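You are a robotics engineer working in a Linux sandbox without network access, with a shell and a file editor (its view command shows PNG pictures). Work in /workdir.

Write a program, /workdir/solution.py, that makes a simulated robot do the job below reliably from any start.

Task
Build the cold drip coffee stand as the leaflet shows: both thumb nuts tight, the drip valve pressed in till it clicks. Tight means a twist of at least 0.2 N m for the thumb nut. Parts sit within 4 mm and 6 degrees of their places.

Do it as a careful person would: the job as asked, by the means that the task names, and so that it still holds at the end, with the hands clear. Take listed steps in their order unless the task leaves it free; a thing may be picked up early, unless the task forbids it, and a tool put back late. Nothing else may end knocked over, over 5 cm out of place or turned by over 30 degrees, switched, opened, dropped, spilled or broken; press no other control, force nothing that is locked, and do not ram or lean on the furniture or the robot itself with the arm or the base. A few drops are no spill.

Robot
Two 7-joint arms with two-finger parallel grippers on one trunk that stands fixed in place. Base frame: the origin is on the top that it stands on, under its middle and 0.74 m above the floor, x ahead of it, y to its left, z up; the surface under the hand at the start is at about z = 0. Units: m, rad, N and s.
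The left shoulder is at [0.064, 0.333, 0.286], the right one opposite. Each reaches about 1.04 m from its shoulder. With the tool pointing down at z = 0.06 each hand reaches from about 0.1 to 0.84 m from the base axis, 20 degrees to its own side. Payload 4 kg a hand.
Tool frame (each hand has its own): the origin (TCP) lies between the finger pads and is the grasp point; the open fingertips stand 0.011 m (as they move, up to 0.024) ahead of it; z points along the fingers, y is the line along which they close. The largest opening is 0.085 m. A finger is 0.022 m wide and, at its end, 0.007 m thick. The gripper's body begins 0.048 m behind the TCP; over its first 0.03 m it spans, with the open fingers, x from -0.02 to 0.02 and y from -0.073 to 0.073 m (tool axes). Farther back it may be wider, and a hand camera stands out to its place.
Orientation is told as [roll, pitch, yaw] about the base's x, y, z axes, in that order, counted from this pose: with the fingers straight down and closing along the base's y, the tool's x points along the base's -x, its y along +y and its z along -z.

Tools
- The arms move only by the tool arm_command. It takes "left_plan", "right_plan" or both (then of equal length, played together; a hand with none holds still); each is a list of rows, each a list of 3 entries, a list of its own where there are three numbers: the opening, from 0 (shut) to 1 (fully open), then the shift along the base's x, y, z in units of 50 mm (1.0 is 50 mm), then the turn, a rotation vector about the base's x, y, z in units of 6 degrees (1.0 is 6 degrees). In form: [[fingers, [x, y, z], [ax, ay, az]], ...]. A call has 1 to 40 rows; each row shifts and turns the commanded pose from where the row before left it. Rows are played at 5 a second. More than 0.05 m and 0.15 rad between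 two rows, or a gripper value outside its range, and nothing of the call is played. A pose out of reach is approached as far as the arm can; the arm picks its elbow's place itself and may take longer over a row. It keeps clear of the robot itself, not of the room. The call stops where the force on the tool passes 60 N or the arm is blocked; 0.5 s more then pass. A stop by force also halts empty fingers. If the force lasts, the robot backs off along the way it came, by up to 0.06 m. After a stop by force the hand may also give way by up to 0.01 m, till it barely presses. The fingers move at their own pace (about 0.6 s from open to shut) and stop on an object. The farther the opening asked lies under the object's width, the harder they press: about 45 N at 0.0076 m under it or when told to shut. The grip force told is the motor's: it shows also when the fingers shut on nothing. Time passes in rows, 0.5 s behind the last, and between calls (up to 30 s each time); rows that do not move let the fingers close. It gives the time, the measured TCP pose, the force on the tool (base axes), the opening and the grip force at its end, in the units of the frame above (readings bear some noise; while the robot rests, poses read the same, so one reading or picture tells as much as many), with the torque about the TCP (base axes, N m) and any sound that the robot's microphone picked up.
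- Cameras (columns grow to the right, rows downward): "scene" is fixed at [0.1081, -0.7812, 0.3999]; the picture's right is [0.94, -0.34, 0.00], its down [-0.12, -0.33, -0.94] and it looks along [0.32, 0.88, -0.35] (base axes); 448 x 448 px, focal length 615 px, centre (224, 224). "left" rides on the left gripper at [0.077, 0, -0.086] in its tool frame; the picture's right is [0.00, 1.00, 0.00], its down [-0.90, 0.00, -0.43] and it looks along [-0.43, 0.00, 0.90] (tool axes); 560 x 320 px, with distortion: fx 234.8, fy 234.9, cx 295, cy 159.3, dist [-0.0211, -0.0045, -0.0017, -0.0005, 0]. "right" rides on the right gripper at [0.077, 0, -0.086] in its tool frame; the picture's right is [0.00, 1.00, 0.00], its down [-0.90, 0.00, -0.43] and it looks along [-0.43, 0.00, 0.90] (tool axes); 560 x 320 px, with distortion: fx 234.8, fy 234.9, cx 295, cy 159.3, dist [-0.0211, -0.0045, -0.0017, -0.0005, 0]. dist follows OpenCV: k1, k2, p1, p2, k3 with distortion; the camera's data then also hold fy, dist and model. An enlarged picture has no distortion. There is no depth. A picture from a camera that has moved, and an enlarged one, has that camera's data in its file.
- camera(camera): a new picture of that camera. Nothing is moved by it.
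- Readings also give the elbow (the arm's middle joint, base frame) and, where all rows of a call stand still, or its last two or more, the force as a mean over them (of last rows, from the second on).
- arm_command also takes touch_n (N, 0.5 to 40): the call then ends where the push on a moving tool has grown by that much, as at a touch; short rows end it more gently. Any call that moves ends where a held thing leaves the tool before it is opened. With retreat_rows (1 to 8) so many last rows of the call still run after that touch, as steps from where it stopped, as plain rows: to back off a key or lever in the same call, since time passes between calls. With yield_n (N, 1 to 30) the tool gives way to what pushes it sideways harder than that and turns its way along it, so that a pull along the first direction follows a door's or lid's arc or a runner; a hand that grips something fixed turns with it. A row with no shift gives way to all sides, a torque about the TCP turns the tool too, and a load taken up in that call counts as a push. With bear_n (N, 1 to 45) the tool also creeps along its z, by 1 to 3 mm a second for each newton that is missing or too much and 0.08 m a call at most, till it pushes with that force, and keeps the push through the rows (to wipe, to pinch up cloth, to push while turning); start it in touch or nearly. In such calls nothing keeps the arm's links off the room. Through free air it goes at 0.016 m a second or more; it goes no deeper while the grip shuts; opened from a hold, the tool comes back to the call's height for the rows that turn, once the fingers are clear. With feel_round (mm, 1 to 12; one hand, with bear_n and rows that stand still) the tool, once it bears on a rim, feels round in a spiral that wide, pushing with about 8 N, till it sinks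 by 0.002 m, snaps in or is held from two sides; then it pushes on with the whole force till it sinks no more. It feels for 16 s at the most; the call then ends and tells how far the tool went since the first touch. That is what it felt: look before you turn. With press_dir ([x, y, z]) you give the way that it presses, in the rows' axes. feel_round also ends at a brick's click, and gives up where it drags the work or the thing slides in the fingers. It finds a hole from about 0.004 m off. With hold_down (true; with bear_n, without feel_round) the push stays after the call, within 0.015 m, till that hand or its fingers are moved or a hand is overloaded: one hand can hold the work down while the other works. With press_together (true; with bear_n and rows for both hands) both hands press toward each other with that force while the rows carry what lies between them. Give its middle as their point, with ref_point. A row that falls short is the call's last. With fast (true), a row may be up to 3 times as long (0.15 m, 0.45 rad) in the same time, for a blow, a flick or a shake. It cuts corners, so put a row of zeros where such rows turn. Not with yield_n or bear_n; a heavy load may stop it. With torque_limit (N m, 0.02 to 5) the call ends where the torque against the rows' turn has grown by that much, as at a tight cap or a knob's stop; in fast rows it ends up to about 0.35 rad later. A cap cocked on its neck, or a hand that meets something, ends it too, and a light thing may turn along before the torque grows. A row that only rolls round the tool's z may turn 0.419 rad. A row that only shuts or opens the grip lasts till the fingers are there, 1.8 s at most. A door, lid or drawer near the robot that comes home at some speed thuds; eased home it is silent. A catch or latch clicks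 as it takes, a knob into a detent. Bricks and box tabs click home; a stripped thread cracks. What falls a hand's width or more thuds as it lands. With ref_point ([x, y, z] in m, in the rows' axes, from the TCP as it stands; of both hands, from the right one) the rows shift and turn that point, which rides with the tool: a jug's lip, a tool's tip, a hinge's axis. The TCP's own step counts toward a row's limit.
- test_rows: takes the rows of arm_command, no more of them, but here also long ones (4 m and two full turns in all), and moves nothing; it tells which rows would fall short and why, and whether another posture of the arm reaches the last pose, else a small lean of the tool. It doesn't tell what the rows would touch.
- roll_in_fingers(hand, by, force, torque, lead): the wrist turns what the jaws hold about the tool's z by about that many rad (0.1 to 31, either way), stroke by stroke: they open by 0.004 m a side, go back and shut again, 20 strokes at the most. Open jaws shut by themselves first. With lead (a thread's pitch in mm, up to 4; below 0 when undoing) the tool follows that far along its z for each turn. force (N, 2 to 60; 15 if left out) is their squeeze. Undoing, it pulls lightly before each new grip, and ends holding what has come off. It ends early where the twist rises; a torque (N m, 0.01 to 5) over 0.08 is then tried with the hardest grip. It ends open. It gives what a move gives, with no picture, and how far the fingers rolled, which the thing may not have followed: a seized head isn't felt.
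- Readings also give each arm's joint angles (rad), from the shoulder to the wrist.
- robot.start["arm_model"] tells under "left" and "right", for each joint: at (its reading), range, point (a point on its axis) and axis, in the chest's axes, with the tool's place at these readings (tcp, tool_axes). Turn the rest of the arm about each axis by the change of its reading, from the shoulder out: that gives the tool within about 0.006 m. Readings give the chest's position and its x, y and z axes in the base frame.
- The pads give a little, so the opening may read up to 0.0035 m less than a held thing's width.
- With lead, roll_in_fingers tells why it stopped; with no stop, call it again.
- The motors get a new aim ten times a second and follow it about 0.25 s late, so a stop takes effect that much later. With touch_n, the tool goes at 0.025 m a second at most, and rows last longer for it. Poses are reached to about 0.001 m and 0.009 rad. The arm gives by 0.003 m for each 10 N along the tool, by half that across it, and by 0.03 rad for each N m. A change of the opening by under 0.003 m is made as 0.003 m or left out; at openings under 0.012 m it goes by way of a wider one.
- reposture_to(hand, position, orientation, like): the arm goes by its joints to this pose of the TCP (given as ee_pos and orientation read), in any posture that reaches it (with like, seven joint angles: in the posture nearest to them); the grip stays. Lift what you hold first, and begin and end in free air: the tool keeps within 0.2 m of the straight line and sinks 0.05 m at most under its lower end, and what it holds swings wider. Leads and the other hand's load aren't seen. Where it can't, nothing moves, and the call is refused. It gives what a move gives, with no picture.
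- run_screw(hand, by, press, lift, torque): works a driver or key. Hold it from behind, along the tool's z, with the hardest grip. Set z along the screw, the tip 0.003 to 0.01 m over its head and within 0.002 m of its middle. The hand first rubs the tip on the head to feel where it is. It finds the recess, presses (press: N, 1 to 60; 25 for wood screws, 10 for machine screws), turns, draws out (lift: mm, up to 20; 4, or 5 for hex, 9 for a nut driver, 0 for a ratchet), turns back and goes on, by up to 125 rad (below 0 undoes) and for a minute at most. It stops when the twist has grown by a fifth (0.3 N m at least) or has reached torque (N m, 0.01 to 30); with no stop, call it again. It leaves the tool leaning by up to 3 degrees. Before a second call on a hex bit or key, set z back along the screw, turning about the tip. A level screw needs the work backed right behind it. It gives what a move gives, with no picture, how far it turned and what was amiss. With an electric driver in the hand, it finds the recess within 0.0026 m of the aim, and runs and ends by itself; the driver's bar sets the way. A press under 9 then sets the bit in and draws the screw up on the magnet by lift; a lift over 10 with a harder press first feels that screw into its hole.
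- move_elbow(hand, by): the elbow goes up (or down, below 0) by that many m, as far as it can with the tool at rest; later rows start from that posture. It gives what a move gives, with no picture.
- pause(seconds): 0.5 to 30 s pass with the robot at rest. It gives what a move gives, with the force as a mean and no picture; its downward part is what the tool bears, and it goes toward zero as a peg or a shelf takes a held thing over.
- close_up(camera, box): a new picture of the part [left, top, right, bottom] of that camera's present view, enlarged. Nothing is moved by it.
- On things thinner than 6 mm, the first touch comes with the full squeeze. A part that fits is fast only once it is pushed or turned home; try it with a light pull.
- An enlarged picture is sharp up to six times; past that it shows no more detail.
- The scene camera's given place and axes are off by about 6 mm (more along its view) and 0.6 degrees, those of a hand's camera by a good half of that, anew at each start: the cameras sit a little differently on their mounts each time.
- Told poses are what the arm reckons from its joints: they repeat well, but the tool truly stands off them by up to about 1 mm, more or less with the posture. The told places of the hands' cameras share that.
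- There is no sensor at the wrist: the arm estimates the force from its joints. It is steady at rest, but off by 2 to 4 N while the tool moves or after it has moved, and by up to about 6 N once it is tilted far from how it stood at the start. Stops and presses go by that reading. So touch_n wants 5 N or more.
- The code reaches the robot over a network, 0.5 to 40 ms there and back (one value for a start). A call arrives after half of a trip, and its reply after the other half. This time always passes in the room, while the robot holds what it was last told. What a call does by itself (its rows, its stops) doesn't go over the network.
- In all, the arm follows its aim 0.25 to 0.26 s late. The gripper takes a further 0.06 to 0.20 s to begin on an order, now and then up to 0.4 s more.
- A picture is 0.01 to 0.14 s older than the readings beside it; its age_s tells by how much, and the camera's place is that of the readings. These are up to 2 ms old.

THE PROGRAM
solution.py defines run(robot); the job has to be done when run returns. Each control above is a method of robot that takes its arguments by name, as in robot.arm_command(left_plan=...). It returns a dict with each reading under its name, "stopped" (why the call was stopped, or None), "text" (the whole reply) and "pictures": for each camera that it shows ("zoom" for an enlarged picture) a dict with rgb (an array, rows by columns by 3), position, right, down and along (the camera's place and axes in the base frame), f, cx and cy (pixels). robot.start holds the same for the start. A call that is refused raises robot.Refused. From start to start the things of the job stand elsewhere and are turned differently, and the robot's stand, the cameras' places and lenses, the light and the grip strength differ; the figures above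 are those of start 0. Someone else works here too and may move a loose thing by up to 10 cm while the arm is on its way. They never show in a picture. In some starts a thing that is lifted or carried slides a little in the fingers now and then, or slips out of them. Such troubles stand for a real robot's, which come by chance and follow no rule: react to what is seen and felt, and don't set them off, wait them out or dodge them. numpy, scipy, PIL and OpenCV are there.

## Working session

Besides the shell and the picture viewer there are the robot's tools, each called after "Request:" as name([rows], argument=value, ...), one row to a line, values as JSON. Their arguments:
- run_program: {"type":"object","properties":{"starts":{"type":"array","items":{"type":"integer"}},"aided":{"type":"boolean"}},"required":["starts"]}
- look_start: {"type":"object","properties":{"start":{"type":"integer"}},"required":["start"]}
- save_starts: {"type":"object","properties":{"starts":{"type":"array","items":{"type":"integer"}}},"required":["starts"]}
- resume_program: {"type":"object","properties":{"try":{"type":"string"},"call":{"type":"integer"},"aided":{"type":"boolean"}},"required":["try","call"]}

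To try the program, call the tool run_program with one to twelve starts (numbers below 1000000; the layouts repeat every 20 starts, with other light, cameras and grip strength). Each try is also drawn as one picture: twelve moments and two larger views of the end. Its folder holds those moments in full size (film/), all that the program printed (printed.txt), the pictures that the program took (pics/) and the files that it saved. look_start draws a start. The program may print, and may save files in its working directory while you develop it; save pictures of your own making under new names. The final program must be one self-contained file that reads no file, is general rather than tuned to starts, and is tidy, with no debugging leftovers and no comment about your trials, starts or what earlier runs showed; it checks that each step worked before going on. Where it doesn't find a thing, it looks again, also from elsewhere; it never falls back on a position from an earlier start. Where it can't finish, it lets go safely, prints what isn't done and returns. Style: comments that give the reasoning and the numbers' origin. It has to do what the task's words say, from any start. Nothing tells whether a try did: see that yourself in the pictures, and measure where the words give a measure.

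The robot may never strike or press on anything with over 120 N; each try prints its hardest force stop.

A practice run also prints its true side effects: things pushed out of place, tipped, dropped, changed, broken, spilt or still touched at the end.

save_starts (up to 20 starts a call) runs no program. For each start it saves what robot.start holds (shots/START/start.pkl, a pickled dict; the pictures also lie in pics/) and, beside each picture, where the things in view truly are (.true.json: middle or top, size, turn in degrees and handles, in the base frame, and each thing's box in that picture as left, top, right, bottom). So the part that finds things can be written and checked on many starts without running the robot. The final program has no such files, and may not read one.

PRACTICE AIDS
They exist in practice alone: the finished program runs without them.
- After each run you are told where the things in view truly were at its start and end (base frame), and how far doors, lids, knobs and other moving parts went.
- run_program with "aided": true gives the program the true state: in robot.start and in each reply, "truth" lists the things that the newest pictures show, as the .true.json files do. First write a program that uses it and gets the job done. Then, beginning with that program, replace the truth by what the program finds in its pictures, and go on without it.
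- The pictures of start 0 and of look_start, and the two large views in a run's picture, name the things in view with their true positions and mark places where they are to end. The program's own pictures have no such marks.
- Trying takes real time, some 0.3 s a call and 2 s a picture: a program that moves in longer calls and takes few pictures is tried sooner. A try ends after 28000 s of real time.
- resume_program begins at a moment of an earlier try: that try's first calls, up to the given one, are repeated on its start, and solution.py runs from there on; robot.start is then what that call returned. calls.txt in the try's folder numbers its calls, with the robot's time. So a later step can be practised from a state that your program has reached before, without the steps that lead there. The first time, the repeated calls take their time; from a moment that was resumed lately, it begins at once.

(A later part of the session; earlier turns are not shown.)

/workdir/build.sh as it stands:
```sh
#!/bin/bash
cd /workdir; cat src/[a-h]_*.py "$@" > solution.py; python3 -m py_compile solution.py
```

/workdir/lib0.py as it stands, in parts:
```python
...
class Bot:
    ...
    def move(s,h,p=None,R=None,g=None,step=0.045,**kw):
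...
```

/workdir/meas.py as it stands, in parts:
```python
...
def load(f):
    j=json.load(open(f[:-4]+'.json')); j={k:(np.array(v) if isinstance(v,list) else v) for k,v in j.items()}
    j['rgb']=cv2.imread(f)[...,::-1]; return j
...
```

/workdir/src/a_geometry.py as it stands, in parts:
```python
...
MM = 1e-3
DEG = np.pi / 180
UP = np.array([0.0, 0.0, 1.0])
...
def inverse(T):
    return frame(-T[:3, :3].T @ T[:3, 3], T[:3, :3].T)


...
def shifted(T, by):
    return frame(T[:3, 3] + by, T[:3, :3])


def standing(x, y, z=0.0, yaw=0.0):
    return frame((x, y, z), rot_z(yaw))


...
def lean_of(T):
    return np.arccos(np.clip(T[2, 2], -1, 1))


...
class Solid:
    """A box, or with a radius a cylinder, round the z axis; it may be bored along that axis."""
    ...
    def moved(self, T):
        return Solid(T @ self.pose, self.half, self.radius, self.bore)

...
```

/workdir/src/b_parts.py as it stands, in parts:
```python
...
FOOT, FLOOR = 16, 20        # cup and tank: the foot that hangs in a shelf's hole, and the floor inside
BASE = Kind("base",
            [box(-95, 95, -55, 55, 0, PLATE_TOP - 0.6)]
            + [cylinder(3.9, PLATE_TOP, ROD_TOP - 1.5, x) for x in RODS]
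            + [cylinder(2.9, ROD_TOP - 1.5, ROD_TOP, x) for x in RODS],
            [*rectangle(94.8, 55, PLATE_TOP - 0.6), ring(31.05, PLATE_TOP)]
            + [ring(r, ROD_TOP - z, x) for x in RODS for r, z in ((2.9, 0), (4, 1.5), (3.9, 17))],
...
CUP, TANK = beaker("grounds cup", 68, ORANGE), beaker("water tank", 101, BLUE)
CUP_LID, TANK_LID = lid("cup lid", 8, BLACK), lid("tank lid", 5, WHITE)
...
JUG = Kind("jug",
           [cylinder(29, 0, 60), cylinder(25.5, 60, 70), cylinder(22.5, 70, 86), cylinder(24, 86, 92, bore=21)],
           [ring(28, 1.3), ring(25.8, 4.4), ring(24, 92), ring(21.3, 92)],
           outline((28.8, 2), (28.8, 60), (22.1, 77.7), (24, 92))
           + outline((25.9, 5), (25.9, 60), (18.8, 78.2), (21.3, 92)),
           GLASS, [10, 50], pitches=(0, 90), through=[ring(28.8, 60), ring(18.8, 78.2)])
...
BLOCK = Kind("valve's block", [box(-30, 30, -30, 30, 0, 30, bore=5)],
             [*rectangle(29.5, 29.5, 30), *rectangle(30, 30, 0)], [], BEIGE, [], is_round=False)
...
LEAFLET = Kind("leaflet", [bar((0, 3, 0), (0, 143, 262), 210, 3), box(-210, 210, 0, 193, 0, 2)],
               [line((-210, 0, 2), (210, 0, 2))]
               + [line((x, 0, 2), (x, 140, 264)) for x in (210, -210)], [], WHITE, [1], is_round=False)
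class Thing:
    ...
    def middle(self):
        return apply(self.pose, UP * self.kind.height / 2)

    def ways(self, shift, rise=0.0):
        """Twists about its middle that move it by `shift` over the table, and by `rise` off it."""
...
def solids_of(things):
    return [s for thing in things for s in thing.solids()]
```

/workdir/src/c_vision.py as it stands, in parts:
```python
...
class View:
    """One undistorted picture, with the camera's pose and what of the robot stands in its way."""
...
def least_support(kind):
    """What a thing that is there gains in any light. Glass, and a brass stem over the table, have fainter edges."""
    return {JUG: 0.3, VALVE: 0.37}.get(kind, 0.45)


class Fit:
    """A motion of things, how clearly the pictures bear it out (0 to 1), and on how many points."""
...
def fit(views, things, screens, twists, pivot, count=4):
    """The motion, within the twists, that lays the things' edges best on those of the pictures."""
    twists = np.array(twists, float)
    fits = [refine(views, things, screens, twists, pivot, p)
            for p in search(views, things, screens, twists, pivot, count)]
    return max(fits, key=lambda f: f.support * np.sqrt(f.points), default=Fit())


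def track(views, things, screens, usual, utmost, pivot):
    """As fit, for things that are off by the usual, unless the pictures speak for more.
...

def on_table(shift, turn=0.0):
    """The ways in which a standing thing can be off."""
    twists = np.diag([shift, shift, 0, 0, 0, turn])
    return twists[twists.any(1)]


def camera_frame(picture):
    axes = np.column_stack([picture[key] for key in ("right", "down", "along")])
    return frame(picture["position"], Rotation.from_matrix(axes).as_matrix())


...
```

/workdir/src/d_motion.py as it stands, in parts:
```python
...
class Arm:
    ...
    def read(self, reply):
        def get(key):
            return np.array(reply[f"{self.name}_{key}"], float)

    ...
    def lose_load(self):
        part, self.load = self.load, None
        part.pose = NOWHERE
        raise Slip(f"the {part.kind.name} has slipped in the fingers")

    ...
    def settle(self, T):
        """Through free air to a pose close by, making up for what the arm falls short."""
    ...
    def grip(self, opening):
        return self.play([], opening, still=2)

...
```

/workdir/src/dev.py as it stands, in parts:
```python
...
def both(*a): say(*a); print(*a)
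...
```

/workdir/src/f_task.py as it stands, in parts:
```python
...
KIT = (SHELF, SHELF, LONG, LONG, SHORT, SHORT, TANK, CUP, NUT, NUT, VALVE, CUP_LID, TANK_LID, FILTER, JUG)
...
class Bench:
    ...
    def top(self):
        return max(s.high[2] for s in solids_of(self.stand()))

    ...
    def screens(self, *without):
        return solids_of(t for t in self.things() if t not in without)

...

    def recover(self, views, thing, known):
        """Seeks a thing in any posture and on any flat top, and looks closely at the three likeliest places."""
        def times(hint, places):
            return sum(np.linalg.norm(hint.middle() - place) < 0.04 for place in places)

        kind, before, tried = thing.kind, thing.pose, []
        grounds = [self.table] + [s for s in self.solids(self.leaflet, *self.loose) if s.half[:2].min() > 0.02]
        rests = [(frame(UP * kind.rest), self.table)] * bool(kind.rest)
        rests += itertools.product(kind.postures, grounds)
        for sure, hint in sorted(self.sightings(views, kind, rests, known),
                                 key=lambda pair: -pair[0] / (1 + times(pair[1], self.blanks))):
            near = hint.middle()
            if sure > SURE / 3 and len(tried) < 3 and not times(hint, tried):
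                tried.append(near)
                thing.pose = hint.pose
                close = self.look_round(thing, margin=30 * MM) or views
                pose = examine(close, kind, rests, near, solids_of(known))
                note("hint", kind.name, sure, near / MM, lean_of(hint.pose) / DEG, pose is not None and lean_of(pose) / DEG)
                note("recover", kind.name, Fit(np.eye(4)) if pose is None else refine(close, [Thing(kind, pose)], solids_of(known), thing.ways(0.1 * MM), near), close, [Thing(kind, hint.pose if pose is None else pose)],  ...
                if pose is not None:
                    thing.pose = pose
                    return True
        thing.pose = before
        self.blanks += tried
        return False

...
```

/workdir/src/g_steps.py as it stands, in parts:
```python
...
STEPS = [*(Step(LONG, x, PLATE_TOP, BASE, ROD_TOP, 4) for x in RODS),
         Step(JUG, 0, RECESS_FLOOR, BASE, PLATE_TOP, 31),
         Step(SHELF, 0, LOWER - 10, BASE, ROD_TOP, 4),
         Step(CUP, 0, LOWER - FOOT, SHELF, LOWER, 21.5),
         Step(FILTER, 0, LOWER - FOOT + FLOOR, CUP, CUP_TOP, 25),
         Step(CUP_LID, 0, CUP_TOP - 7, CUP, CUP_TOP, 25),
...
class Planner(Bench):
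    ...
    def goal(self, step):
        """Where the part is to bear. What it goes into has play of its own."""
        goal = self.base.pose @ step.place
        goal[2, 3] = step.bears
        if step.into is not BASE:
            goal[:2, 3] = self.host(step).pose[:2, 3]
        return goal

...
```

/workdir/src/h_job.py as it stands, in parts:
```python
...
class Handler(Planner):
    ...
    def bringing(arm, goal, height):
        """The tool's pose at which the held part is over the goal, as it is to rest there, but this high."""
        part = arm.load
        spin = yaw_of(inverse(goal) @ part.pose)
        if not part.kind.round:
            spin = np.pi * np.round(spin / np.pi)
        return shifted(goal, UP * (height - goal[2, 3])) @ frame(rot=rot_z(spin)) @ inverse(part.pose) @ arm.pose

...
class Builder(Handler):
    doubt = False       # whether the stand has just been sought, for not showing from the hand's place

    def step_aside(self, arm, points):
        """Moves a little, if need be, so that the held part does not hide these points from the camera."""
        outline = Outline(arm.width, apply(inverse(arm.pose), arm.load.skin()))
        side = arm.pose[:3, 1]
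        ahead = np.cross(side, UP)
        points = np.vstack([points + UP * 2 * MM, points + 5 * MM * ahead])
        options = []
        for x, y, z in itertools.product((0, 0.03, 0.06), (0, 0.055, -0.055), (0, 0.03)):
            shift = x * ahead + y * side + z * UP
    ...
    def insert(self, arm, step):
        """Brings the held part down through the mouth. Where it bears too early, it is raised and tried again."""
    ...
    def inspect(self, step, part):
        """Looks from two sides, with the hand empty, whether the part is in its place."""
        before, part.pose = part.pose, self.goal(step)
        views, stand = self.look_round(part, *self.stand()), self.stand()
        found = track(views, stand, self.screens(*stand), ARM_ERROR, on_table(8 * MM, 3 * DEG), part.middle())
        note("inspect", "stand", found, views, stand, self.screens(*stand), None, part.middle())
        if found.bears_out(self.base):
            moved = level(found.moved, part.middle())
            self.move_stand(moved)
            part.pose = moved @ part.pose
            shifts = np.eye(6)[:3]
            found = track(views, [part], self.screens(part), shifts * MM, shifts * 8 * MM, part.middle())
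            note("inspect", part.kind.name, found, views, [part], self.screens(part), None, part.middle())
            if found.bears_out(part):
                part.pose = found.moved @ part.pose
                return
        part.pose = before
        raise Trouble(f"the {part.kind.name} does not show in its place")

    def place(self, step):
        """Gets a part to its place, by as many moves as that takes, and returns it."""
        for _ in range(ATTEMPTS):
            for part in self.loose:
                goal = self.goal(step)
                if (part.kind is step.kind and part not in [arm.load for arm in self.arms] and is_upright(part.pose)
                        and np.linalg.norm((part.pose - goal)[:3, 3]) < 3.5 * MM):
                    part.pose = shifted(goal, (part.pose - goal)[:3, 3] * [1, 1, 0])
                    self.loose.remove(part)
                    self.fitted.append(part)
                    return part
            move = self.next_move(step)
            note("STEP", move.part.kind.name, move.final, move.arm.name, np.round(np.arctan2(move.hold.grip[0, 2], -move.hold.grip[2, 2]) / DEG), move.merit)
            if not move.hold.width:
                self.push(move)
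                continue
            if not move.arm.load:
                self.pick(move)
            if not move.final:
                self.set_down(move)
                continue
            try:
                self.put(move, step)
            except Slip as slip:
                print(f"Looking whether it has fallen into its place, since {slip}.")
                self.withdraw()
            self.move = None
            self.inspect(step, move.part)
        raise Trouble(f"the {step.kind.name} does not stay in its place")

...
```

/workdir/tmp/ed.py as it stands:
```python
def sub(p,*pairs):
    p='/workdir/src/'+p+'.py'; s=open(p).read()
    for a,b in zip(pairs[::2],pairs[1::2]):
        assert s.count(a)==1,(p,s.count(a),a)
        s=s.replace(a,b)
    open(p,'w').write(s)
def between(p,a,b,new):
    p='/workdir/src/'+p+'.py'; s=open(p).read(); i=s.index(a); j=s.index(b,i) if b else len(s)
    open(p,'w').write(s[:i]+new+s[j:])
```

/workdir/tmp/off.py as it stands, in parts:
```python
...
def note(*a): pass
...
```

View /workdir/tmp/m1.png

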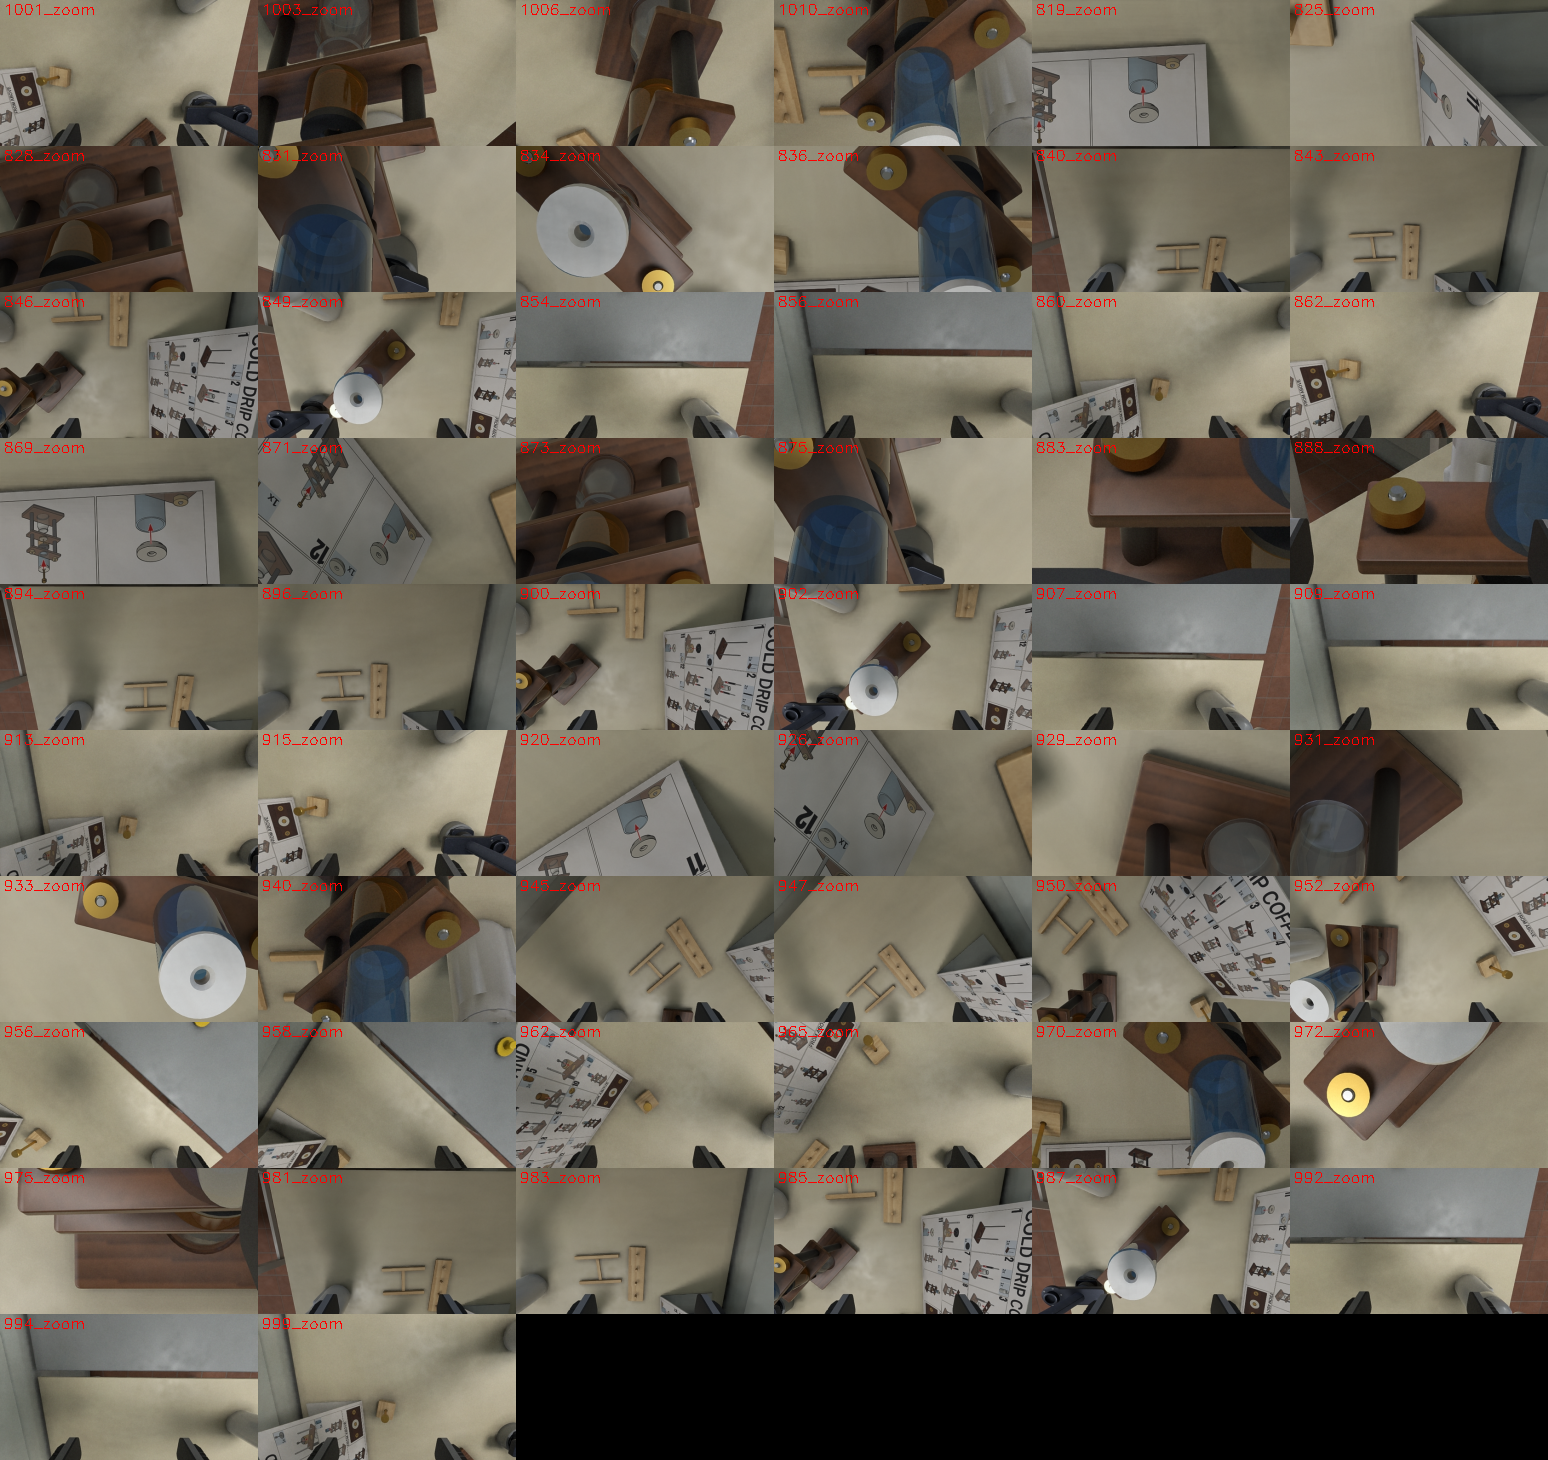

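View /workdir/tmp/m.png

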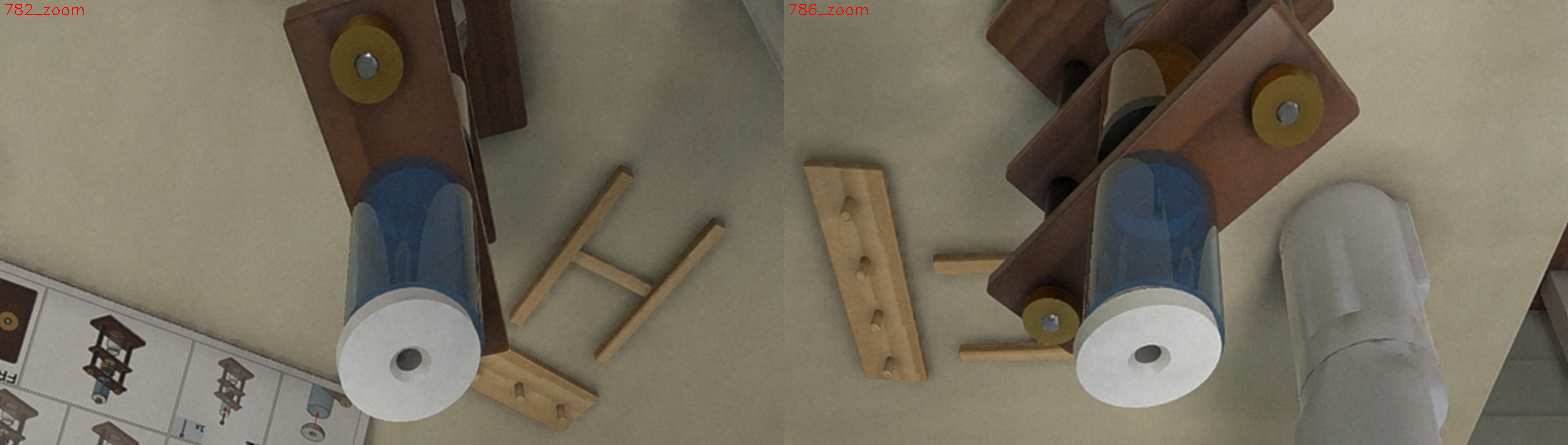

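```bash
cd /workdir && grep -n "def is_upright\|def is_lying\|def lean_of\|NOWHERE\|def lose_load" -A4 src/a_geometry.py src/d_motion.py | head -90; sed -n 1,150p src/c_vision.py; ls runs | tail -50 | tr '\n' ' '; ls runs/*/log.pkl | wc -l; cat src/dev_drop.py; nproc
```

```text
src/a_geometry.py:79:def lean_of(T):
src/a_geometry.py-80-    return np.arccos(np.clip(T[2, 2], -1, 1))
src/a_geometry.py-81-
src/a_geometry.py-82-
src/a_geometry.py:83:def is_upright(T):
src/a_geometry.py-84-    return lean_of(T) < 4 * DEG
src/a_geometry.py-85-
src/a_geometry.py-86-
src/a_geometry.py:87:def is_lying(T):
src/a_geometry.py-88-    return abs(T[2, 2]) < 0.7
src/a_geometry.py-89-
src/a_geometry.py-90-
src/a_geometry.py-91-def with_height(xy, z):
--
src/a_geometry.py:185:NOWHERE = frame(-UP)                        # the pose of a thing that has fallen, until it is found
src/a_geometry.py-186-
src/a_geometry.py-187-
src/a_geometry.py-188-def gap_between(points, solids, most=0.03):
src/a_geometry.py-189-    """Least distance from the points to the solids; more than `most` is of no interest."""
--
src/d_motion.py:143:    def lose_load(self):
src/d_motion.py-144-        part, self.load = self.load, None
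src/d_motion.py:145:        part.pose = NOWHERE
src/d_motion.py-146-        raise Slip(f"the {part.kind.name} has slipped in the fingers")
src/d_motion.py-147-
src/d_motion.py-148-    def straighten(self):
src/d_motion.py-149-        """The arm lets its elbow drift sideways. This puts it back on top, where the planning has it."""


# ----------------------------------------------------------------------------
# Pictures, and fitting known shapes to their edges
# ----------------------------------------------------------------------------

def motion(twist, pivot):
    """The motion that turns by twist[3:] about the pivot and shifts by twist[:3]."""
    R = rot_of(twist[3:])
    return frame(pivot - R @ pivot + twist[:3], R)


def solve(residuals, share, spread, rounds=4, start=None):
    """Least squares that gives outliers little say, for unknowns expected within `spread` of 0.

    `share` tells how much each residual counts.
    """
    p, unit_steps = np.zeros(len(spread)) if start is None else start / spread, np.eye(len(spread))
    for _ in range(rounds):
        r = residuals(p * spread)
        J = np.column_stack([(residuals((p + 1e-3 * e) * spread) - r) / 1e-3 for e in unit_steps])
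        weight = share / (1 + (r / max(1.0, 1.5 * np.median(np.abs(r)))) ** 2)
        p = p - np.linalg.solve(J.T @ (J * weight[:, None]) + unit_steps, J.T @ (weight * r) + p)
    return p * spread


def sample(image, uv):
    """The image's values between its pixels."""
    flat = uv.reshape(-1, 2).astype(np.float32)
    rows = np.resize(flat, (-(-len(flat) // 1024), 1024, 2))
    out = cv2.remap(image, rows, None, cv2.INTER_LINEAR, borderMode=cv2.BORDER_REPLICATE)
    return out.reshape(-1, *image.shape[2:])[:len(flat)].reshape(*uv.shape[:-1], *image.shape[2:])


class View:
    """One undistorted picture, with the camera's pose and what of the robot stands in its way."""

    DIRECTIONS = 12

    def __init__(self, picture, pose, robot_solids):
        self.rgb = picture["rgb"].astype(np.float32)
        self.f, self.centre = picture["f"], np.array([picture["cx"], picture["cy"]])
        self.size = np.array(self.rgb.shape[1::-1])
        self.pose, self.robot = pose, robot_solids
        self.smooth = cv2.GaussianBlur(self.rgb, (0, 0), 1.0)
        self.slopes = [cv2.Sobel(self.smooth, -1, *axis, scale=1 / 8) for axis in ((1, 0), (0, 1))]
        # Contrast counts against the brightness around, but not against black, which is all grain.
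        self.light = cv2.GaussianBlur(self.rgb.mean(2), (0, 0), 3.0) + 30

    def project(self, points, pose=None):
        pose = self.pose if pose is None else pose
        p = (points - pose[:3, 3]) @ pose[:3, :3]
        return p[..., :2] / np.maximum(p[..., 2:], 1e-3) * self.f + self.centre

    def scale(self, points):
        """Pixels per metre at these points."""
        return self.f / np.maximum((points - self.pose[:3, 3]) @ self.pose[:3, 2], 0.02)

    def shows(self, points, screens=(), own=()):
        """Which points are in the picture, and not behind the hand, other things or their own."""
        uv = self.project(points)
        seen = ((uv > 4) & (uv < self.size - 5)).all(1)
        eye, middle = self.pose[:3, 3], points.mean(0)
        ray, spread = middle - eye, np.linalg.norm(points - middle, axis=1).max() + 5 * MM
        for solids, grow in ((own, -0.3 * MM), (self.robot, 3 * MM), (screens, 1 * MM)):
            for solid in solids:
                part = np.clip((solid.pose[:3, 3] - eye) @ ray / (ray @ ray), 0, 1)
                aside = np.linalg.norm(eye + part * ray - solid.pose[:3, 3])
                if aside < spread + solid.size and seen.any():
                    seen[seen] = ~solid.hides(eye, points[seen], grow)
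        return seen

    def floor(self):
        """Where the rays of every fourth pixel meet the table's plane."""
        uv = np.mgrid[2:self.size[1]:4, 2:self.size[0]:4][::-1].transpose(1, 2, 0)
        rays = with_height((uv - self.centre) / self.f, 1.0) @ self.pose[:3, :3].T
        return self.pose[:3, 3] + rays * (self.pose[2, 3] / np.maximum(-rays[..., 2:], 0.1))

    def free_of(self, solids, grow):
        """1 for the pixels that show none of these solids, else 0."""
        free = np.ones(self.floor.shape[:2], np.float32)
        for solid in solids:
            free.flat[solid.hides(self.pose[:3, 3], self.floor.reshape(-1, 3), grow)] = 0
        return (cv2.resize(free, tuple(self.size)) > 0.7).astype(np.float32)

    def colours(self):
        """Per pixel: lightness, redness and yellowness against the table's, and 1 if not the robot."""
        free = self.free_of(self.robot, 5 * MM)
        logs = np.log(self.smooth + 8)
        table = (free[2::4, 2::4] > 0) & (TABLE.distance(self.floor) < 1 * MM)
        logs -= np.median(logs[2::4, 2::4][table] if table.sum() > 50 else logs[free > 0], axis=0)
        r, g, b = logs.transpose(2, 0, 1)
        return [(r + g + b) / 3, r - 1.5 * g + 0.5 * b, g - b], free

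    def likeness(self, colour):
        """Per pixel, how well (0 to 1) it has this colour."""
        off = [np.maximum(np.maximum(low - value, value - high), 0) / soft
               for value, (low, high), soft in zip(self.colours[0], colour, (0.15, 0.02, 0.03))]
        return np.exp(-sum(o * o for o in off))

    def contour(self, things, screens=()):
        """Points on the things' visible edges, the edges' normals in the picture, and their numbers."""
        edges = []
        for thing in things:
            for rows in thing.kind.contour(apply(inverse(thing.pose), self.pose[:3, 3])):
                edges.append(np.c_[apply(thing.pose, rows[:, :3]), rows[:, 3:] @ thing.pose[:3, :3].T,
                                   np.full(len(rows), len(edges))])
        edges = np.vstack(edges)
        edges = edges[self.shows(edges[:, :3], screens, solids_of(t for t in things if not t.kind.clear))]
        points = edges[:, :3]
        along = (self.project(points + 1e-4 * edges[:, 3:6]) - self.project(points)) / 1e-4
        # An edge that runs along the line of sight has no direction in the picture.
        good = np.linalg.norm(along, axis=1) > 0.15 * self.scale(points)
        return points[good], unit(along[good])[:, ::-1] * [1, -1], edges[good, 6].astype(int)

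    @staticmethod
    def contrast(east, south, normal):
        """Colour slope across an edge, less a part of that along it."""
        c, s = normal[..., :1], normal[..., 1:]
        return (np.linalg.norm(east * c + south * s, axis=-1)
                - 0.6 * np.linalg.norm(south * c - east * s, axis=-1))

    def edge_maps(self):
        """For each direction of the normal, how clear (0 to 255) an edge each pixel is."""
        angles = np.arange(self.DIRECTIONS) * np.pi / self.DIRECTIONS
        xx, yy, xy = ((self.slopes[i] * self.slopes[k]).sum(2) for i, k in ((0, 0), (1, 1), (0, 1)))
        across = [np.sqrt(np.abs(c * c * xx + s * s * yy + 2 * c * s * xy)) / self.light
                  for c, s in zip(np.cos(angles).tolist(), np.sin(angles).tolist())]
        along = np.roll(across, self.DIRECTIONS // 2, axis=0)
        return (255 * clearness(across - 0.6 * along)).astype(np.uint8)

    def edge_scores(self, points, normals, spread):
        """For rows of points, the summed clearness of the best edges within `spread` pixels."""
        uv = np.clip(np.round(self.project(points)), 0, self.size - 1).astype(int)
        n = int(round(spread))
        low, high = np.maximum(uv.min((0, 1)) - n, 0), uv.max((0, 1)) + n + 1
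        disc = cv2.getStructuringElement(cv2.MORPH_ELLIPSE, (2 * n + 1, 2 * n + 1))
        maps = np.array([cv2.dilate(m[low[1]:high[1], low[0]:high[0]], disc) for m in self.edge_maps])
        direction = np.round(np.arctan2(normals[:, 1], normals[:, 0]) * len(maps) / np.pi).astype(int)
        return maps[direction % len(maps), uv[..., 1] - low[1], uv[..., 0] - low[0]].sum(1, dtype=int)

    def edges_near(self, points, normals, within):
        """For each point the best edge along its normal: where it is, and how clear (0 to 1)."""
        uv = self.project(points)
        reach = np.maximum(within * self.scale(points), 1.2)[:, None]
        steps = np.linspace(-1.6, 1.6, 25)
        at = uv[:, None] + (reach * steps)[..., None] * normals[:, None]
036_start2 036_start3 036_start4 036_start6 036_start7 036_start8 037_start140 037_start141 037_start142 037_start143 037_start144 037_start145 037_start146 037_start147 037_start148 037_start149 037_start150 037_start151 038_start0 038_start1 038_start10 038_start13 038_start15 038_start16 038_start2 038_start3 038_start4 038_start6 038_start7 038_start9 039_start152 039_start153 039_start154 039_start155 039_start156 039_start157 039_start158 039_start159 039_start160 039_start161 039_start162 039_start163 040_start164 040_start165 040_start166 040_start167 040_start168 040_start169 040_start170 040_start171 86

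def _truth(part):
    names={'long sleeve':'long sleeve','short sleeve':'short sleeve','shelf':'stand shelf','jug':'coffee jug','filter':'steel filter'}
    t=[x for x in TRUTH.get('last') or [] if x['name']==names.get(part.kind.name,part.kind.name)]
    return [((np.array(x['centre'])/MM).round().tolist(),x['tilt']) for x in t]
def _drops(b,robot):
    rng=np.random.default_rng(int(abs(robot.start['left_ee_pos'][0]*1e4+robot.start['right_ee_pos'][1]*1e7+robot.start['pictures']['left']['rgb'].sum())))
    kinds=[LONG,SHORT,VALVE,TANK,CUP,JUG,FILTER,CUP_LID,TANK_LID,NUT,SHELF]
    p=np.array([2,2,2,1.3,1.3,1.3,1.5,.7,.7,1.2,1]); _review=Bench.sweeps
    for n,k in enumerate(rng.choice(len(kinds),NDROPS,replace=False,p=p/p.sum())):
        part=[t for t in b.loose if t.kind is kinds[k]][0]; note('STATE',b,100+n)
        def drop():
            move=b.plan_aside(part) if part.kind is not VALVE else b.plan([part],[standing(0.35,0.03,0.2)],False)
            if not move: raise Trouble('no pick')
            b.pick(move); b.carry(move); arm=move.arm
            arm.line(shifted(arm.aim,UP*rng.uniform(0,0.1)*(part.kind is not VALVE)))
            a=rng.uniform(0,6.3); d=np.array([np.cos(a),np.sin(a),0])*0.02
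            arm.load=None; part.pose=NOWHERE
            arm.play([motion(np.r_[d*i,arm.aim[:3,1]*0.04*i],arm.aim[:3,3])@arm.aim for i in (1,2,3)],FULL_OPEN,still=3); b.move=None
        def back():
            if part.pose is NOWHERE: b.review()
            for _ in range(4):
                c=part.middle()/MM; t=sorted(_truth(part),key=lambda x:np.linalg.norm(c-x[0]))[:1]
                both(' ',part.kind.name,c.round().tolist(),round(lean_of(part.pose)/DEG),'true',t)
                if is_upright(part.pose): return
                if part.kind is VALVE:
                    move=b.plan_toward([part],[standing(0.35,0.03,0.235)],True); b.pick(move); b.carry(move); b.in_hand(move.arm)
                    both('  held',(part.middle()/MM).round(1).tolist(),round(lean_of(part.pose)/DEG,1),_truth(part))
                    b.set_down(b.plan_aside(part)); b.look_round(part); both('  laid',(part.middle()/MM).round().tolist(),_truth(part)); return
                move=b.plan_righting(part)
                if not move: raise Trouble('no righting')
                note("STEP", move.part.kind.name, move.final, move.arm.name, np.round(np.arctan2(move.hold.grip[0, 2], -move.hold.grip[2, 2]) / DEG), move.merit)
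                b.pick(move); b.set_down(move); b.look_round(part)
        try: b.persist(drop); b.persist(back)
        except Trouble as e:
            both('FAILED',part.kind.name,e); b.leave(); b.loose.remove(part)
PROBE=_drops; NDROPS=3; ATTEMPTS=2
2
```

```bash
cd /workdir && cat src/[a-h]_*.py > tmp/lib171.py && echo "def note(*a): pass" >> tmp/lib171.py && ls -la runs/*/log.pkl | awk '{print $5, $9}' | tail -50 | paste - - - && cat > tmp/t171.py <<'E'
import sys,json,pickle,time; sys.path.insert(0,'/workdir/tmp')
from lib171 import *
np.set_printoptions(precision=2,suppress=True)
base=Thing(BASE,standing(0.204,0.153,0,-135*DEG))
stand=[base]+[Thing(s.kind,base.pose@s.place) for s in STEPS[:13]]
stand[-1].pose[:2,3]=(0.205,0.153)
views=[]
for n in (782,786):
    j=json.load(open(f'runs/040_start171/pics/{n}_zoom.json')); j['rgb']=cv2.imread(f'runs/040_start171/pics/{n}_zoom.png')[...,::-1]
    v=View(j,camera_frame(j),[])
    for tw in (np.vstack([np.eye(6)[:3]*8*MM]),np.diag([2*MM]*3+[0.5*DEG]*3)):
        f=fit([v],stand,[],tw,stand[-1].middle()); v.pose=inverse(f.moved)@v.pose
    print(f.support,f.points); views.append(v)
part=Thing(TANK_LID,base.pose@STEPS[13].place); part.pose[:2,3]=(0.205,0.153); goal=part.pose
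scr=solids_of(stand); shifts=np.eye(6)[:3]
f=track(views,[part],scr,shifts*MM,shifts*8*MM,part.middle()); print('level',f.support,f.points,(f.moved@goal-goal)[:3,3]/MM)
t=time.time()
c=Thing(part.kind,shifted(goal,UP*5*MM))
for share in (1,0.3):
    w=fit(views,[c],scr,c.ways(10*MM,5*MM)*share,c.middle()); c.pose=w.moved@c.pose
    print('wide',w.support,w.points,c.middle()/MM,lean_of(c.pose)/DEG,time.time()-t)
E
python3 tmp/t171.py
```

```text
4389449 runs/032_start65/log.pkl	15377916 runs/032_start66/log.pkl	10415199 runs/032_start67/log.pkl
11526789 runs/032_start68/log.pkl	13158778 runs/032_start77/log.pkl	114807587 runs/033_start69/log.pkl
114808119 runs/033_start70/log.pkl	127439012 runs/033_start71/log.pkl	112617007 runs/033_start72/log.pkl
115369563 runs/033_start73/log.pkl	115369563 runs/033_start74/log.pkl	118110091 runs/033_start75/log.pkl
114808088 runs/033_start76/log.pkl	112617463 runs/033_start78/log.pkl	144389691 runs/033_start79/log.pkl
85296713 runs/033_start85/log.pkl	124123231 runs/033_start97/log.pkl	121927658 runs/034_start105/log.pkl
115369183 runs/034_start125/log.pkl	115369563 runs/034_start80/log.pkl	116998770 runs/034_start81/log.pkl
112617463 runs/034_start82/log.pkl	118107381 runs/034_start83/log.pkl	113168071 runs/034_start84/log.pkl
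113718679 runs/034_start86/log.pkl	120276404 runs/034_start87/log.pkl	115369563 runs/034_start88/log.pkl
63392454 runs/034_start92/log.pkl	113167836 runs/034_start96/log.pkl	68351406 runs/035_start92/log.pkl
25824718 runs/036_start0/log.pkl	14287158 runs/036_start1/log.pkl	30727735 runs/036_start2/log.pkl
20865972 runs/036_start3/log.pkl	23079346 runs/036_start4/log.pkl	17017662 runs/036_start6/log.pkl
24115202 runs/036_start7/log.pkl	34585675 runs/036_start8/log.pkl	118702581 runs/038_start0/log.pkl
65544763 runs/038_start1/log.pkl	118702581 runs/038_start10/log.pkl	79255436 runs/038_start13/log.pkl
134549776 runs/038_start15/log.pkl	76573455 runs/038_start16/log.pkl	133442886 runs/038_start2/log.pkl
126955787 runs/038_start3/log.pkl	150867875 runs/038_start4/log.pkl	84218826 runs/038_start6/log.pkl
138993480 runs/038_start7/log.pkl	19702299 runs/038_start9/log.pkl	
0.7084793843922826 597
0.670874779564417 888
level 0.40173496355674854 207 [ 1.65 -0.72 -0.58]
wide 0.8145701333024241 253 [207.6  151.6  337.08] 12.66476630677579 0.2829163074493408
wide 0.8136783571478095 253 [207.6 151.6 337.1] 12.715060327145554 0.40749359130859375
```

```bash
cd /workdir && cat > tmp/t171b.py <<'E'
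import sys,json,pickle,time,glob; sys.path.insert(0,'/workdir/tmp')
from lib171 import *
np.set_printoptions(precision=1,suppress=True)
KINDS={k.name:k for k in (BASE,LEAFLET,BLOCK,*KIT)}
out=[]
for f in sorted(glob.glob('runs/03[348]_*/log.pkl')):
    L=[r for r in pickle.load(open(f,'rb')) if r['tag']=='inspect' and len(r['things'])==1 and r['things'][0][0]!='base']
    groups={}
    for r in L: groups.setdefault((r['things'][0][0],r['things'][0][1].tobytes()),[]).append(r)
    for rs in groups.values():
        r=rs[0]; views=[View(x['view'],x['view']['pose'],[Solid(*s) for s in x['view']['robot']]) for x in rs]
        part=Thing(KINDS[r['things'][0][0]],r['things'][0][1]); scr=[Solid(*s) for s in r['screens']]; shifts=np.eye(6)[:3]
        a=track(views,[part],scr,shifts*MM,shifts*8*MM,part.middle())
        c=Thing(part.kind,shifted(part.pose,UP*5*MM))
        for share in (1,0.3):
            w=fit(views,[c],scr,c.ways(10*MM,5*MM)*share,c.middle()); c.pose=w.moved@c.pose
        out.append((f[5:-8],part.kind.name,len(views),a.support,a.points,w.support,w.points,np.linalg.norm((a.moved@part.pose-part.pose)[:3,3])/MM,np.linalg.norm((c.pose-part.pose)[:3,3])/MM,lean_of(c.pose)/DEG))
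pickle.dump(out,open('tmp/t171b.pkl','wb'))
for k in sorted({o[1] for o in out}):
    A=np.array([o[3:] for o in out if o[1]==k]); d=A[:,2]-A[:,0]
    print(f'{k:13s} n {len(A)} level sup min {A[:,0].min():.2f} med {np.median(A[:,0]):.2f} gain med {np.median(d):.3f} max {d.max():.3f} | lean med {np.median(A[:,6]):.1f} max {A[:,6].max():.1f} off max {A[:,5].max():.1f}')
for o in out:
    if o[5]-o[3]>0.05 or o[9]>3.5 and o[5]-o[3]>0.02: print(o[:3],np.round(o[3:],2).tolist())
E
time python3 tmp/t171b.py
```

```text
cup lid       n 37 level sup min 0.27 med 0.76 gain med 0.000 max 0.110 | lean med 0.5 max 17.3 off max 12.0
drip valve    n 29 level sup min 0.18 med 0.80 gain med 0.005 max 0.111 | lean med 1.2 max 4.6 off max 16.1
filter        n 35 level sup min 0.31 med 0.74 gain med 0.004 max 0.137 | lean med 0.8 max 3.3 off max 14.5
grounds cup   n 35 level sup min 0.52 med 0.64 gain med -0.000 max 0.022 | lean med 0.4 max 2.3 off max 3.9
jug           n 36 level sup min 0.18 med 0.52 gain med 0.013 max 0.082 | lean med 1.0 max 5.6 off max 8.0
long sleeve   n 74 level sup min 0.19 med 0.70 gain med 0.000 max 0.160 | lean med 0.5 max 10.2 off max 18.3
shelf         n 66 level sup min 0.13 med 0.77 gain med 0.004 max 0.070 | lean med 0.7 max 10.1 off max 13.8
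short sleeve  n 71 level sup min 0.18 med 0.79 gain med 0.003 max 0.092 | lean med 0.9 max 17.6 off max 17.6
tank lid      n 28 level sup min 0.73 med 0.80 gain med 0.001 max 0.029 | lean med 0.4 max 0.8 off max 1.5
thumb nut     n 58 level sup min 0.29 med 0.84 gain med 0.000 max 0.085 | lean med 1.0 max 50.5 off max 16.4
water tank    n 29 level sup min 0.09 med 0.64 gain med 0.002 max 0.095 | lean med 0.3 max 10.7 off max 11.4
('033_start75', 'long sleeve', 2) [0.67, 220.0, 0.73, 244.0, 0.66, 1.51, 0.67]
('033_start79', 'thumb nut', 2) [0.3, 164.0, 0.39, 178.0, 9.89, 7.15, 48.52]
('033_start79', 'thumb nut', 2) [0.29, 164.0, 0.36, 160.0, 10.28, 16.41, 50.48]
('033_start79', 'water tank', 2) [0.09, 368.0, 0.18, 420.0, 0.24, 11.36, 10.69]
('033_start85', 'filter', 2) [0.64, 169.0, 0.78, 157.0, 1.22, 2.13, 1.02]
('033_start85', 'short sleeve', 2) [0.3, 197.0, 0.39, 171.0, 10.7, 10.73, 13.16]
('033_start97', 'long sleeve', 2) [0.58, 223.0, 0.64, 217.0, 0.46, 1.75, 0.39]
('033_start97', 'drip valve', 2) [0.8, 116.0, 0.82, 116.0, 1.33, 9.26, 4.56]
('034_start125', 'jug', 2) [0.59, 486.0, 0.61, 538.0, 0.72, 6.52, 4.7]
('034_start80', 'jug', 2) [0.54, 486.0, 0.57, 484.0, 0.54, 7.39, 4.3]
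('034_start81', 'filter', 2) [0.66, 204.0, 0.76, 193.0, 1.08, 1.78, 1.12]
('034_start83', 'short sleeve', 2) [0.69, 178.0, 0.75, 177.0, 0.35, 4.43, 3.2]
('034_start83', 'drip valve', 2) [0.8, 115.0, 0.84, 114.0, 0.35, 7.93, 3.74]
('034_start92', 'short sleeve', 2) [0.24, 169.0, 0.26, 186.0, 7.57, 9.39, 15.46]
('034_start96', 'jug', 2) [0.48, 486.0, 0.54, 518.0, 1.08, 6.44, 4.59]
('038_start1', 'filter', 2) [0.31, 186.0, 0.36, 145.0, 1.03, 7.41, 3.13]
('038_start13', 'long sleeve', 2) [0.62, 225.0, 0.69, 252.0, 0.46, 0.97, 0.12]
('038_start15', 'jug', 2) [0.18, 486.0, 0.26, 728.0, 0.38, 7.8, 2.6]
('038_start15', 'cup lid', 2) [0.27, 202.0, 0.38, 310.0, 1.11, 11.98, 17.29]
('038_start2', 'long sleeve', 2) [0.27, 207.0, 0.43, 260.0, 10.07, 15.49, 9.03]
('038_start2', 'jug', 2) [0.51, 486.0, 0.55, 542.0, 1.26, 8.02, 5.61]
('038_start2', 'drip valve', 2) [0.18, 116.0, 0.29, 114.0, 0.56, 16.07, 2.33]
('038_start3', 'jug', 2) [0.45, 486.0, 0.5, 616.0, 0.56, 5.25, 1.98]
('038_start4', 'shelf', 2) [0.24, 489.0, 0.27, 450.0, 0.76, 13.77, 8.63]
('038_start4', 'short sleeve', 2) [0.18, 126.0, 0.22, 186.0, 10.16, 11.77, 17.62]
('038_start6', 'shelf', 2) [0.13, 497.0, 0.2, 508.0, 1.99, 12.91, 10.11]
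('038_start9', 'long sleeve', 2) [0.19, 223.0, 0.29, 228.0, 0.4, 6.04, 4.84]
real	4m40.109s
user	4m19.773s
sys	0m14.306s
```

```bash
cd /workdir && cp -r src bak/src_2355 && python3 - <<'E'
import sys; sys.path.insert(0,'tmp')
from ed import *
sub('c_vision','''def on_table(shift, turn=0.0):''','''def fit_perched(views, thing, screens, higher):
    """As fit, for a thing that may lie on the rim that it is to go into: aside, aslant, and up to this much higher."""
    trial = Thing(thing.kind, shifted(thing.pose, UP * higher / 2))
    for shift, share in ((22 * MM, 0.5), (8 * MM, 0.4), (3 * MM, 0.15)):
        found = fit(views, [trial], screens, trial.ways(shift, share * higher), trial.middle())
        trial.pose = found.moved @ trial.pose
    return Fit(trial.pose @ inverse(thing.pose), found.support, found.points)


def on_table(shift, turn=0.0):''')
sub('h_job','''for not showing from the hand's place
''','''for not showing from the hand's place
    perched = None      # the part that was last seen to lie on a rim, instead of in its place
''','''        """Looks from two sides, with the hand empty, whether the part is in its place."""''',
'''        """Looks from two sides, with the hand empty, whether the part is in its place or on the rim of that."""''',
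'''            shifts = np.eye(6)[:3]
            found = track(views, [part], self.screens(part), shifts * MM, shifts * 8 * MM, part.middle())
''','''            shifts, screens = np.eye(6)[:3], self.screens(part)
            found = track(views, [part], screens, shifts * MM, shifts * 8 * MM, part.middle())
            other = fit_perched(views, part, screens, min(step.mouth - step.bears, FOOT * MM) + 3 * MM)
            note("perch", found.support, found.points, other.support, other.points, (other.moved @ part.pose - part.pose)[:3, 3] / MM, lean_of(other.moved) / DEG)
            # So much freedom adds up to 0.15 of support by chance.
            if other.support > max(found.support, least_support(part.kind)) + 0.15 and other.points > found.points / 2:
                found, self.perched = other, part
                note("PERCHED", part.kind.name, (other.moved @ part.pose - part.pose)[:3, 3] / MM, lean_of(other.moved) / DEG)
''','''    def place(self, step):
''','''    def recover(self, views, thing, known):
        """A part that has lain on a rim is sought there first, since that is no flat top."""
        if thing is self.perched:
            with contextlib.suppress(Trouble):
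                self.inspect(STEPS[len(self.fitted)], thing)
                return True
        return super().recover(views, thing, known)

    def place(self, step):
''')
E
cat src/[a-h]_*.py > tmp/lib171.py && echo "def note(*a): pass" >> tmp/lib171.py
python3 - <<'E'
s=open('/workdir/tmp/t171.py').read().split("t=time.time()")[0]
s+='''
rng=np.random.default_rng(0)
for k in range(16):
    a=rng.uniform(0,6.3); d=k*1.6*MM
    p=Thing(part.kind,shifted(goal,d*np.array([np.cos(a),np.sin(a),0]))); t=time.time()
    w=fit_perched(views,p,scr,10*MM); p.pose=w.moved@p.pose
    print(round(d/MM),round(w.support,2),w.points,p.middle()/MM,round(lean_of(p.pose)/DEG,1),round(time.time()-t,1))
'''
exec(s)
E
cat src/dev_chaos.py; cat tmp/resume.txt
```

```text
0.7084793843922826 597
0.670874779564417 888
level 0.40173496355674854 207 [ 1.65 -0.72 -0.58]
0 0.81 253 [207.63 151.62 337.1 ] 12.8 0.8
2 0.81 253 [207.6  151.61 337.08] 12.7 0.7
3 0.81 253 [207.61 151.63 337.05] 12.7 0.6
5 0.81 253 [207.59 151.61 337.09] 12.7 0.7
6 0.81 253 [207.6  151.61 337.08] 12.7 0.7
8 0.81 253 [207.6  151.61 337.09] 12.7 0.7
10 0.82 253 [207.6  151.61 337.08] 12.7 0.7
11 0.81 253 [207.6  151.61 337.08] 12.7 0.7
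13 0.81 253 [207.6  151.61 337.08] 12.7 0.6
14 0.81 253 [207.6  151.61 337.09] 12.7 0.6
16 0.81 253 [207.59 151.6  337.1 ] 12.7 0.7
18 0.81 253 [207.61 151.61 337.08] 12.7 0.5
19 0.81 253 [207.6  151.61 337.08] 12.7 0.6
21 0.81 253 [207.6  151.6  337.08] 12.7 0.5
22 0.81 253 [207.6 151.6 337.1] 12.7 0.7
24 0.81 253 [207.6  151.61 337.07] 12.7 0.5

def _truth(part):
    names={'shelf':'stand shelf','jug':'coffee jug','filter':'steel filter'}
    t=[x for x in TRUTH.get('last') or [] if x['name']==names.get(part.kind.name,part.kind.name)]
    return sorted([((np.array(x['centre'])/MM).round().tolist(),x['tilt']) for x in t],key=lambda x:np.linalg.norm(part.middle()/MM-x[0]))[:1]
CHAOS={'rows':None}
_play=Arm.play
def _chaos_play(arm,poses,opening=None,still=0,**options):
    poses=list(poses); callers=[sys._getframe(i).f_code.co_name for i in (1,2,3)]
    if arm.load and CHAOS['rows'] is not None and ('pick' in callers or 'carry' in callers):
        CHAOS['rows']-=len(poses)
        if CHAOS['rows']<0:
            k=max(1,len(poses)+CHAOS['rows']); CHAOS['rows']=None
            _play(arm,poses[:k],opening)
            part,arm.load=arm.load,None; both('DROP',part.kind.name,'from',(part.middle()/MM).round().tolist())
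            _play(arm,poses[k:k+3],arm.width+6*MM,still=1); arm.load=part; arm.opening=0; arm.lose_load()
    return _play(arm,poses,opening,still,**options)
Arm.play=_chaos_play
_recover=Bench.recover
def _told(b,views,thing,known):
    ok=_recover(b,views,thing,known)
    both('  found' if ok else '  not found',thing.kind.name,*([(thing.middle()/MM).round().tolist(),round(lean_of(thing.pose)/DEG)] if ok else []),'true',_truth(thing))
    return ok
Bench.recover=_told
def _chaos(b,robot):
    rng=np.random.default_rng(int(abs(robot.start['left_ee_pos'][0]*1e4+robot.start['right_ee_pos'][1]*1e7+robot.start['pictures']['left']['rgb'].sum())))
    K,pi=[(CUP_LID,0),(TANK_LID,0),(NUT,0),(FILTER,0),(SHORT,1),(CUP,0)][rng.integers(6)]; part=[t for t in b.loose if t.kind is K][0]
    def rim():
        for _ in range(40*RIM):
            x,y=(rng.uniform(-0.045,0.05),rng.uniform(-0.42,0.6)) if rng.random()<0.75 else (b.edge-rng.uniform(0.05,0.09),rng.uniform(-0.42,0.62))
            goal=standing(x,y,0,rng.uniform(0,6.3))@K.postures[pi]
            if gap_between(apply(goal,K.skin),b.solids(part)+b.room+[a.foot() for a in b.arms])<0.015: continue
            move=b.plan([part],[goal],False,0.3)
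            if move:
                both('RIM',K.name,round(x,2),round(y,2),move.arm.name); b.pick(move); b.set_down(move); b.move=None; part.pose=NOWHERE; return
    b.persist(rim); b.persist(b.review,part if part.pose is NOWHERE else None)
    for k,step in enumerate(STEPS):
        note('STATE',b,k); CHAOS['rows']=int(rng.integers(2,30)) if rng.random()<RATE else None
        b.do(step); print(k,end=' ')
PROBE=_chaos; RATE=0.2; RIM=1
None
```

```bash
cd /workdir && cat > src/dev_perch.py <<'E'

def _truth(part):
    names={'shelf':'stand shelf','jug':'coffee jug','filter':'steel filter'}
    t=[x for x in TRUTH.get('last') or [] if x['name']==names.get(part.kind.name,part.kind.name)]
    return sorted([((np.array(x['centre'])/MM).round().tolist(),x['tilt']) for x in t],key=lambda x:np.linalg.norm(part.middle()/MM-x[0]))[:1]
TODO={JUG,CUP,CUP_LID,TANK,TANK_LID}
_insert=Builder.insert
def _let_fall(b,arm,step):
    if step.kind not in TODO: return _insert(b,arm,step)
    TODO.remove(step.kind)
    rng=np.random.default_rng(int(b.robot.start['pictures']['left']['rgb'].sum())+len(TODO))
    a,d=rng.uniform(0,6.3),rng.uniform(3,10)*MM
    arm.settle(b.bringing(arm,shifted(b.goal(step),d*np.array([np.cos(a),np.sin(a),0])),step.mouth+6*MM))
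    part,arm.load=arm.load,None; both('LET FALL',part.kind.name,round(d/MM,1))
    arm.grip(b.move.hold.release); arm.load=part; arm.lose_load()
Builder.insert=_let_fall
_inspect=Builder.inspect
def _inspected(b,step,part):
    try: _inspect(b,step,part)
    finally:
        if part.kind in (JUG,CUP,CUP_LID,TANK,TANK_LID): both('  seen',part.kind.name,(part.middle()/MM).round().tolist(),round(lean_of(part.pose)/DEG),'true',_truth(part))
Builder.inspect=_inspected
E
./build.sh src/dev.py src/dev_perch.py
```

```text
(no output)
```

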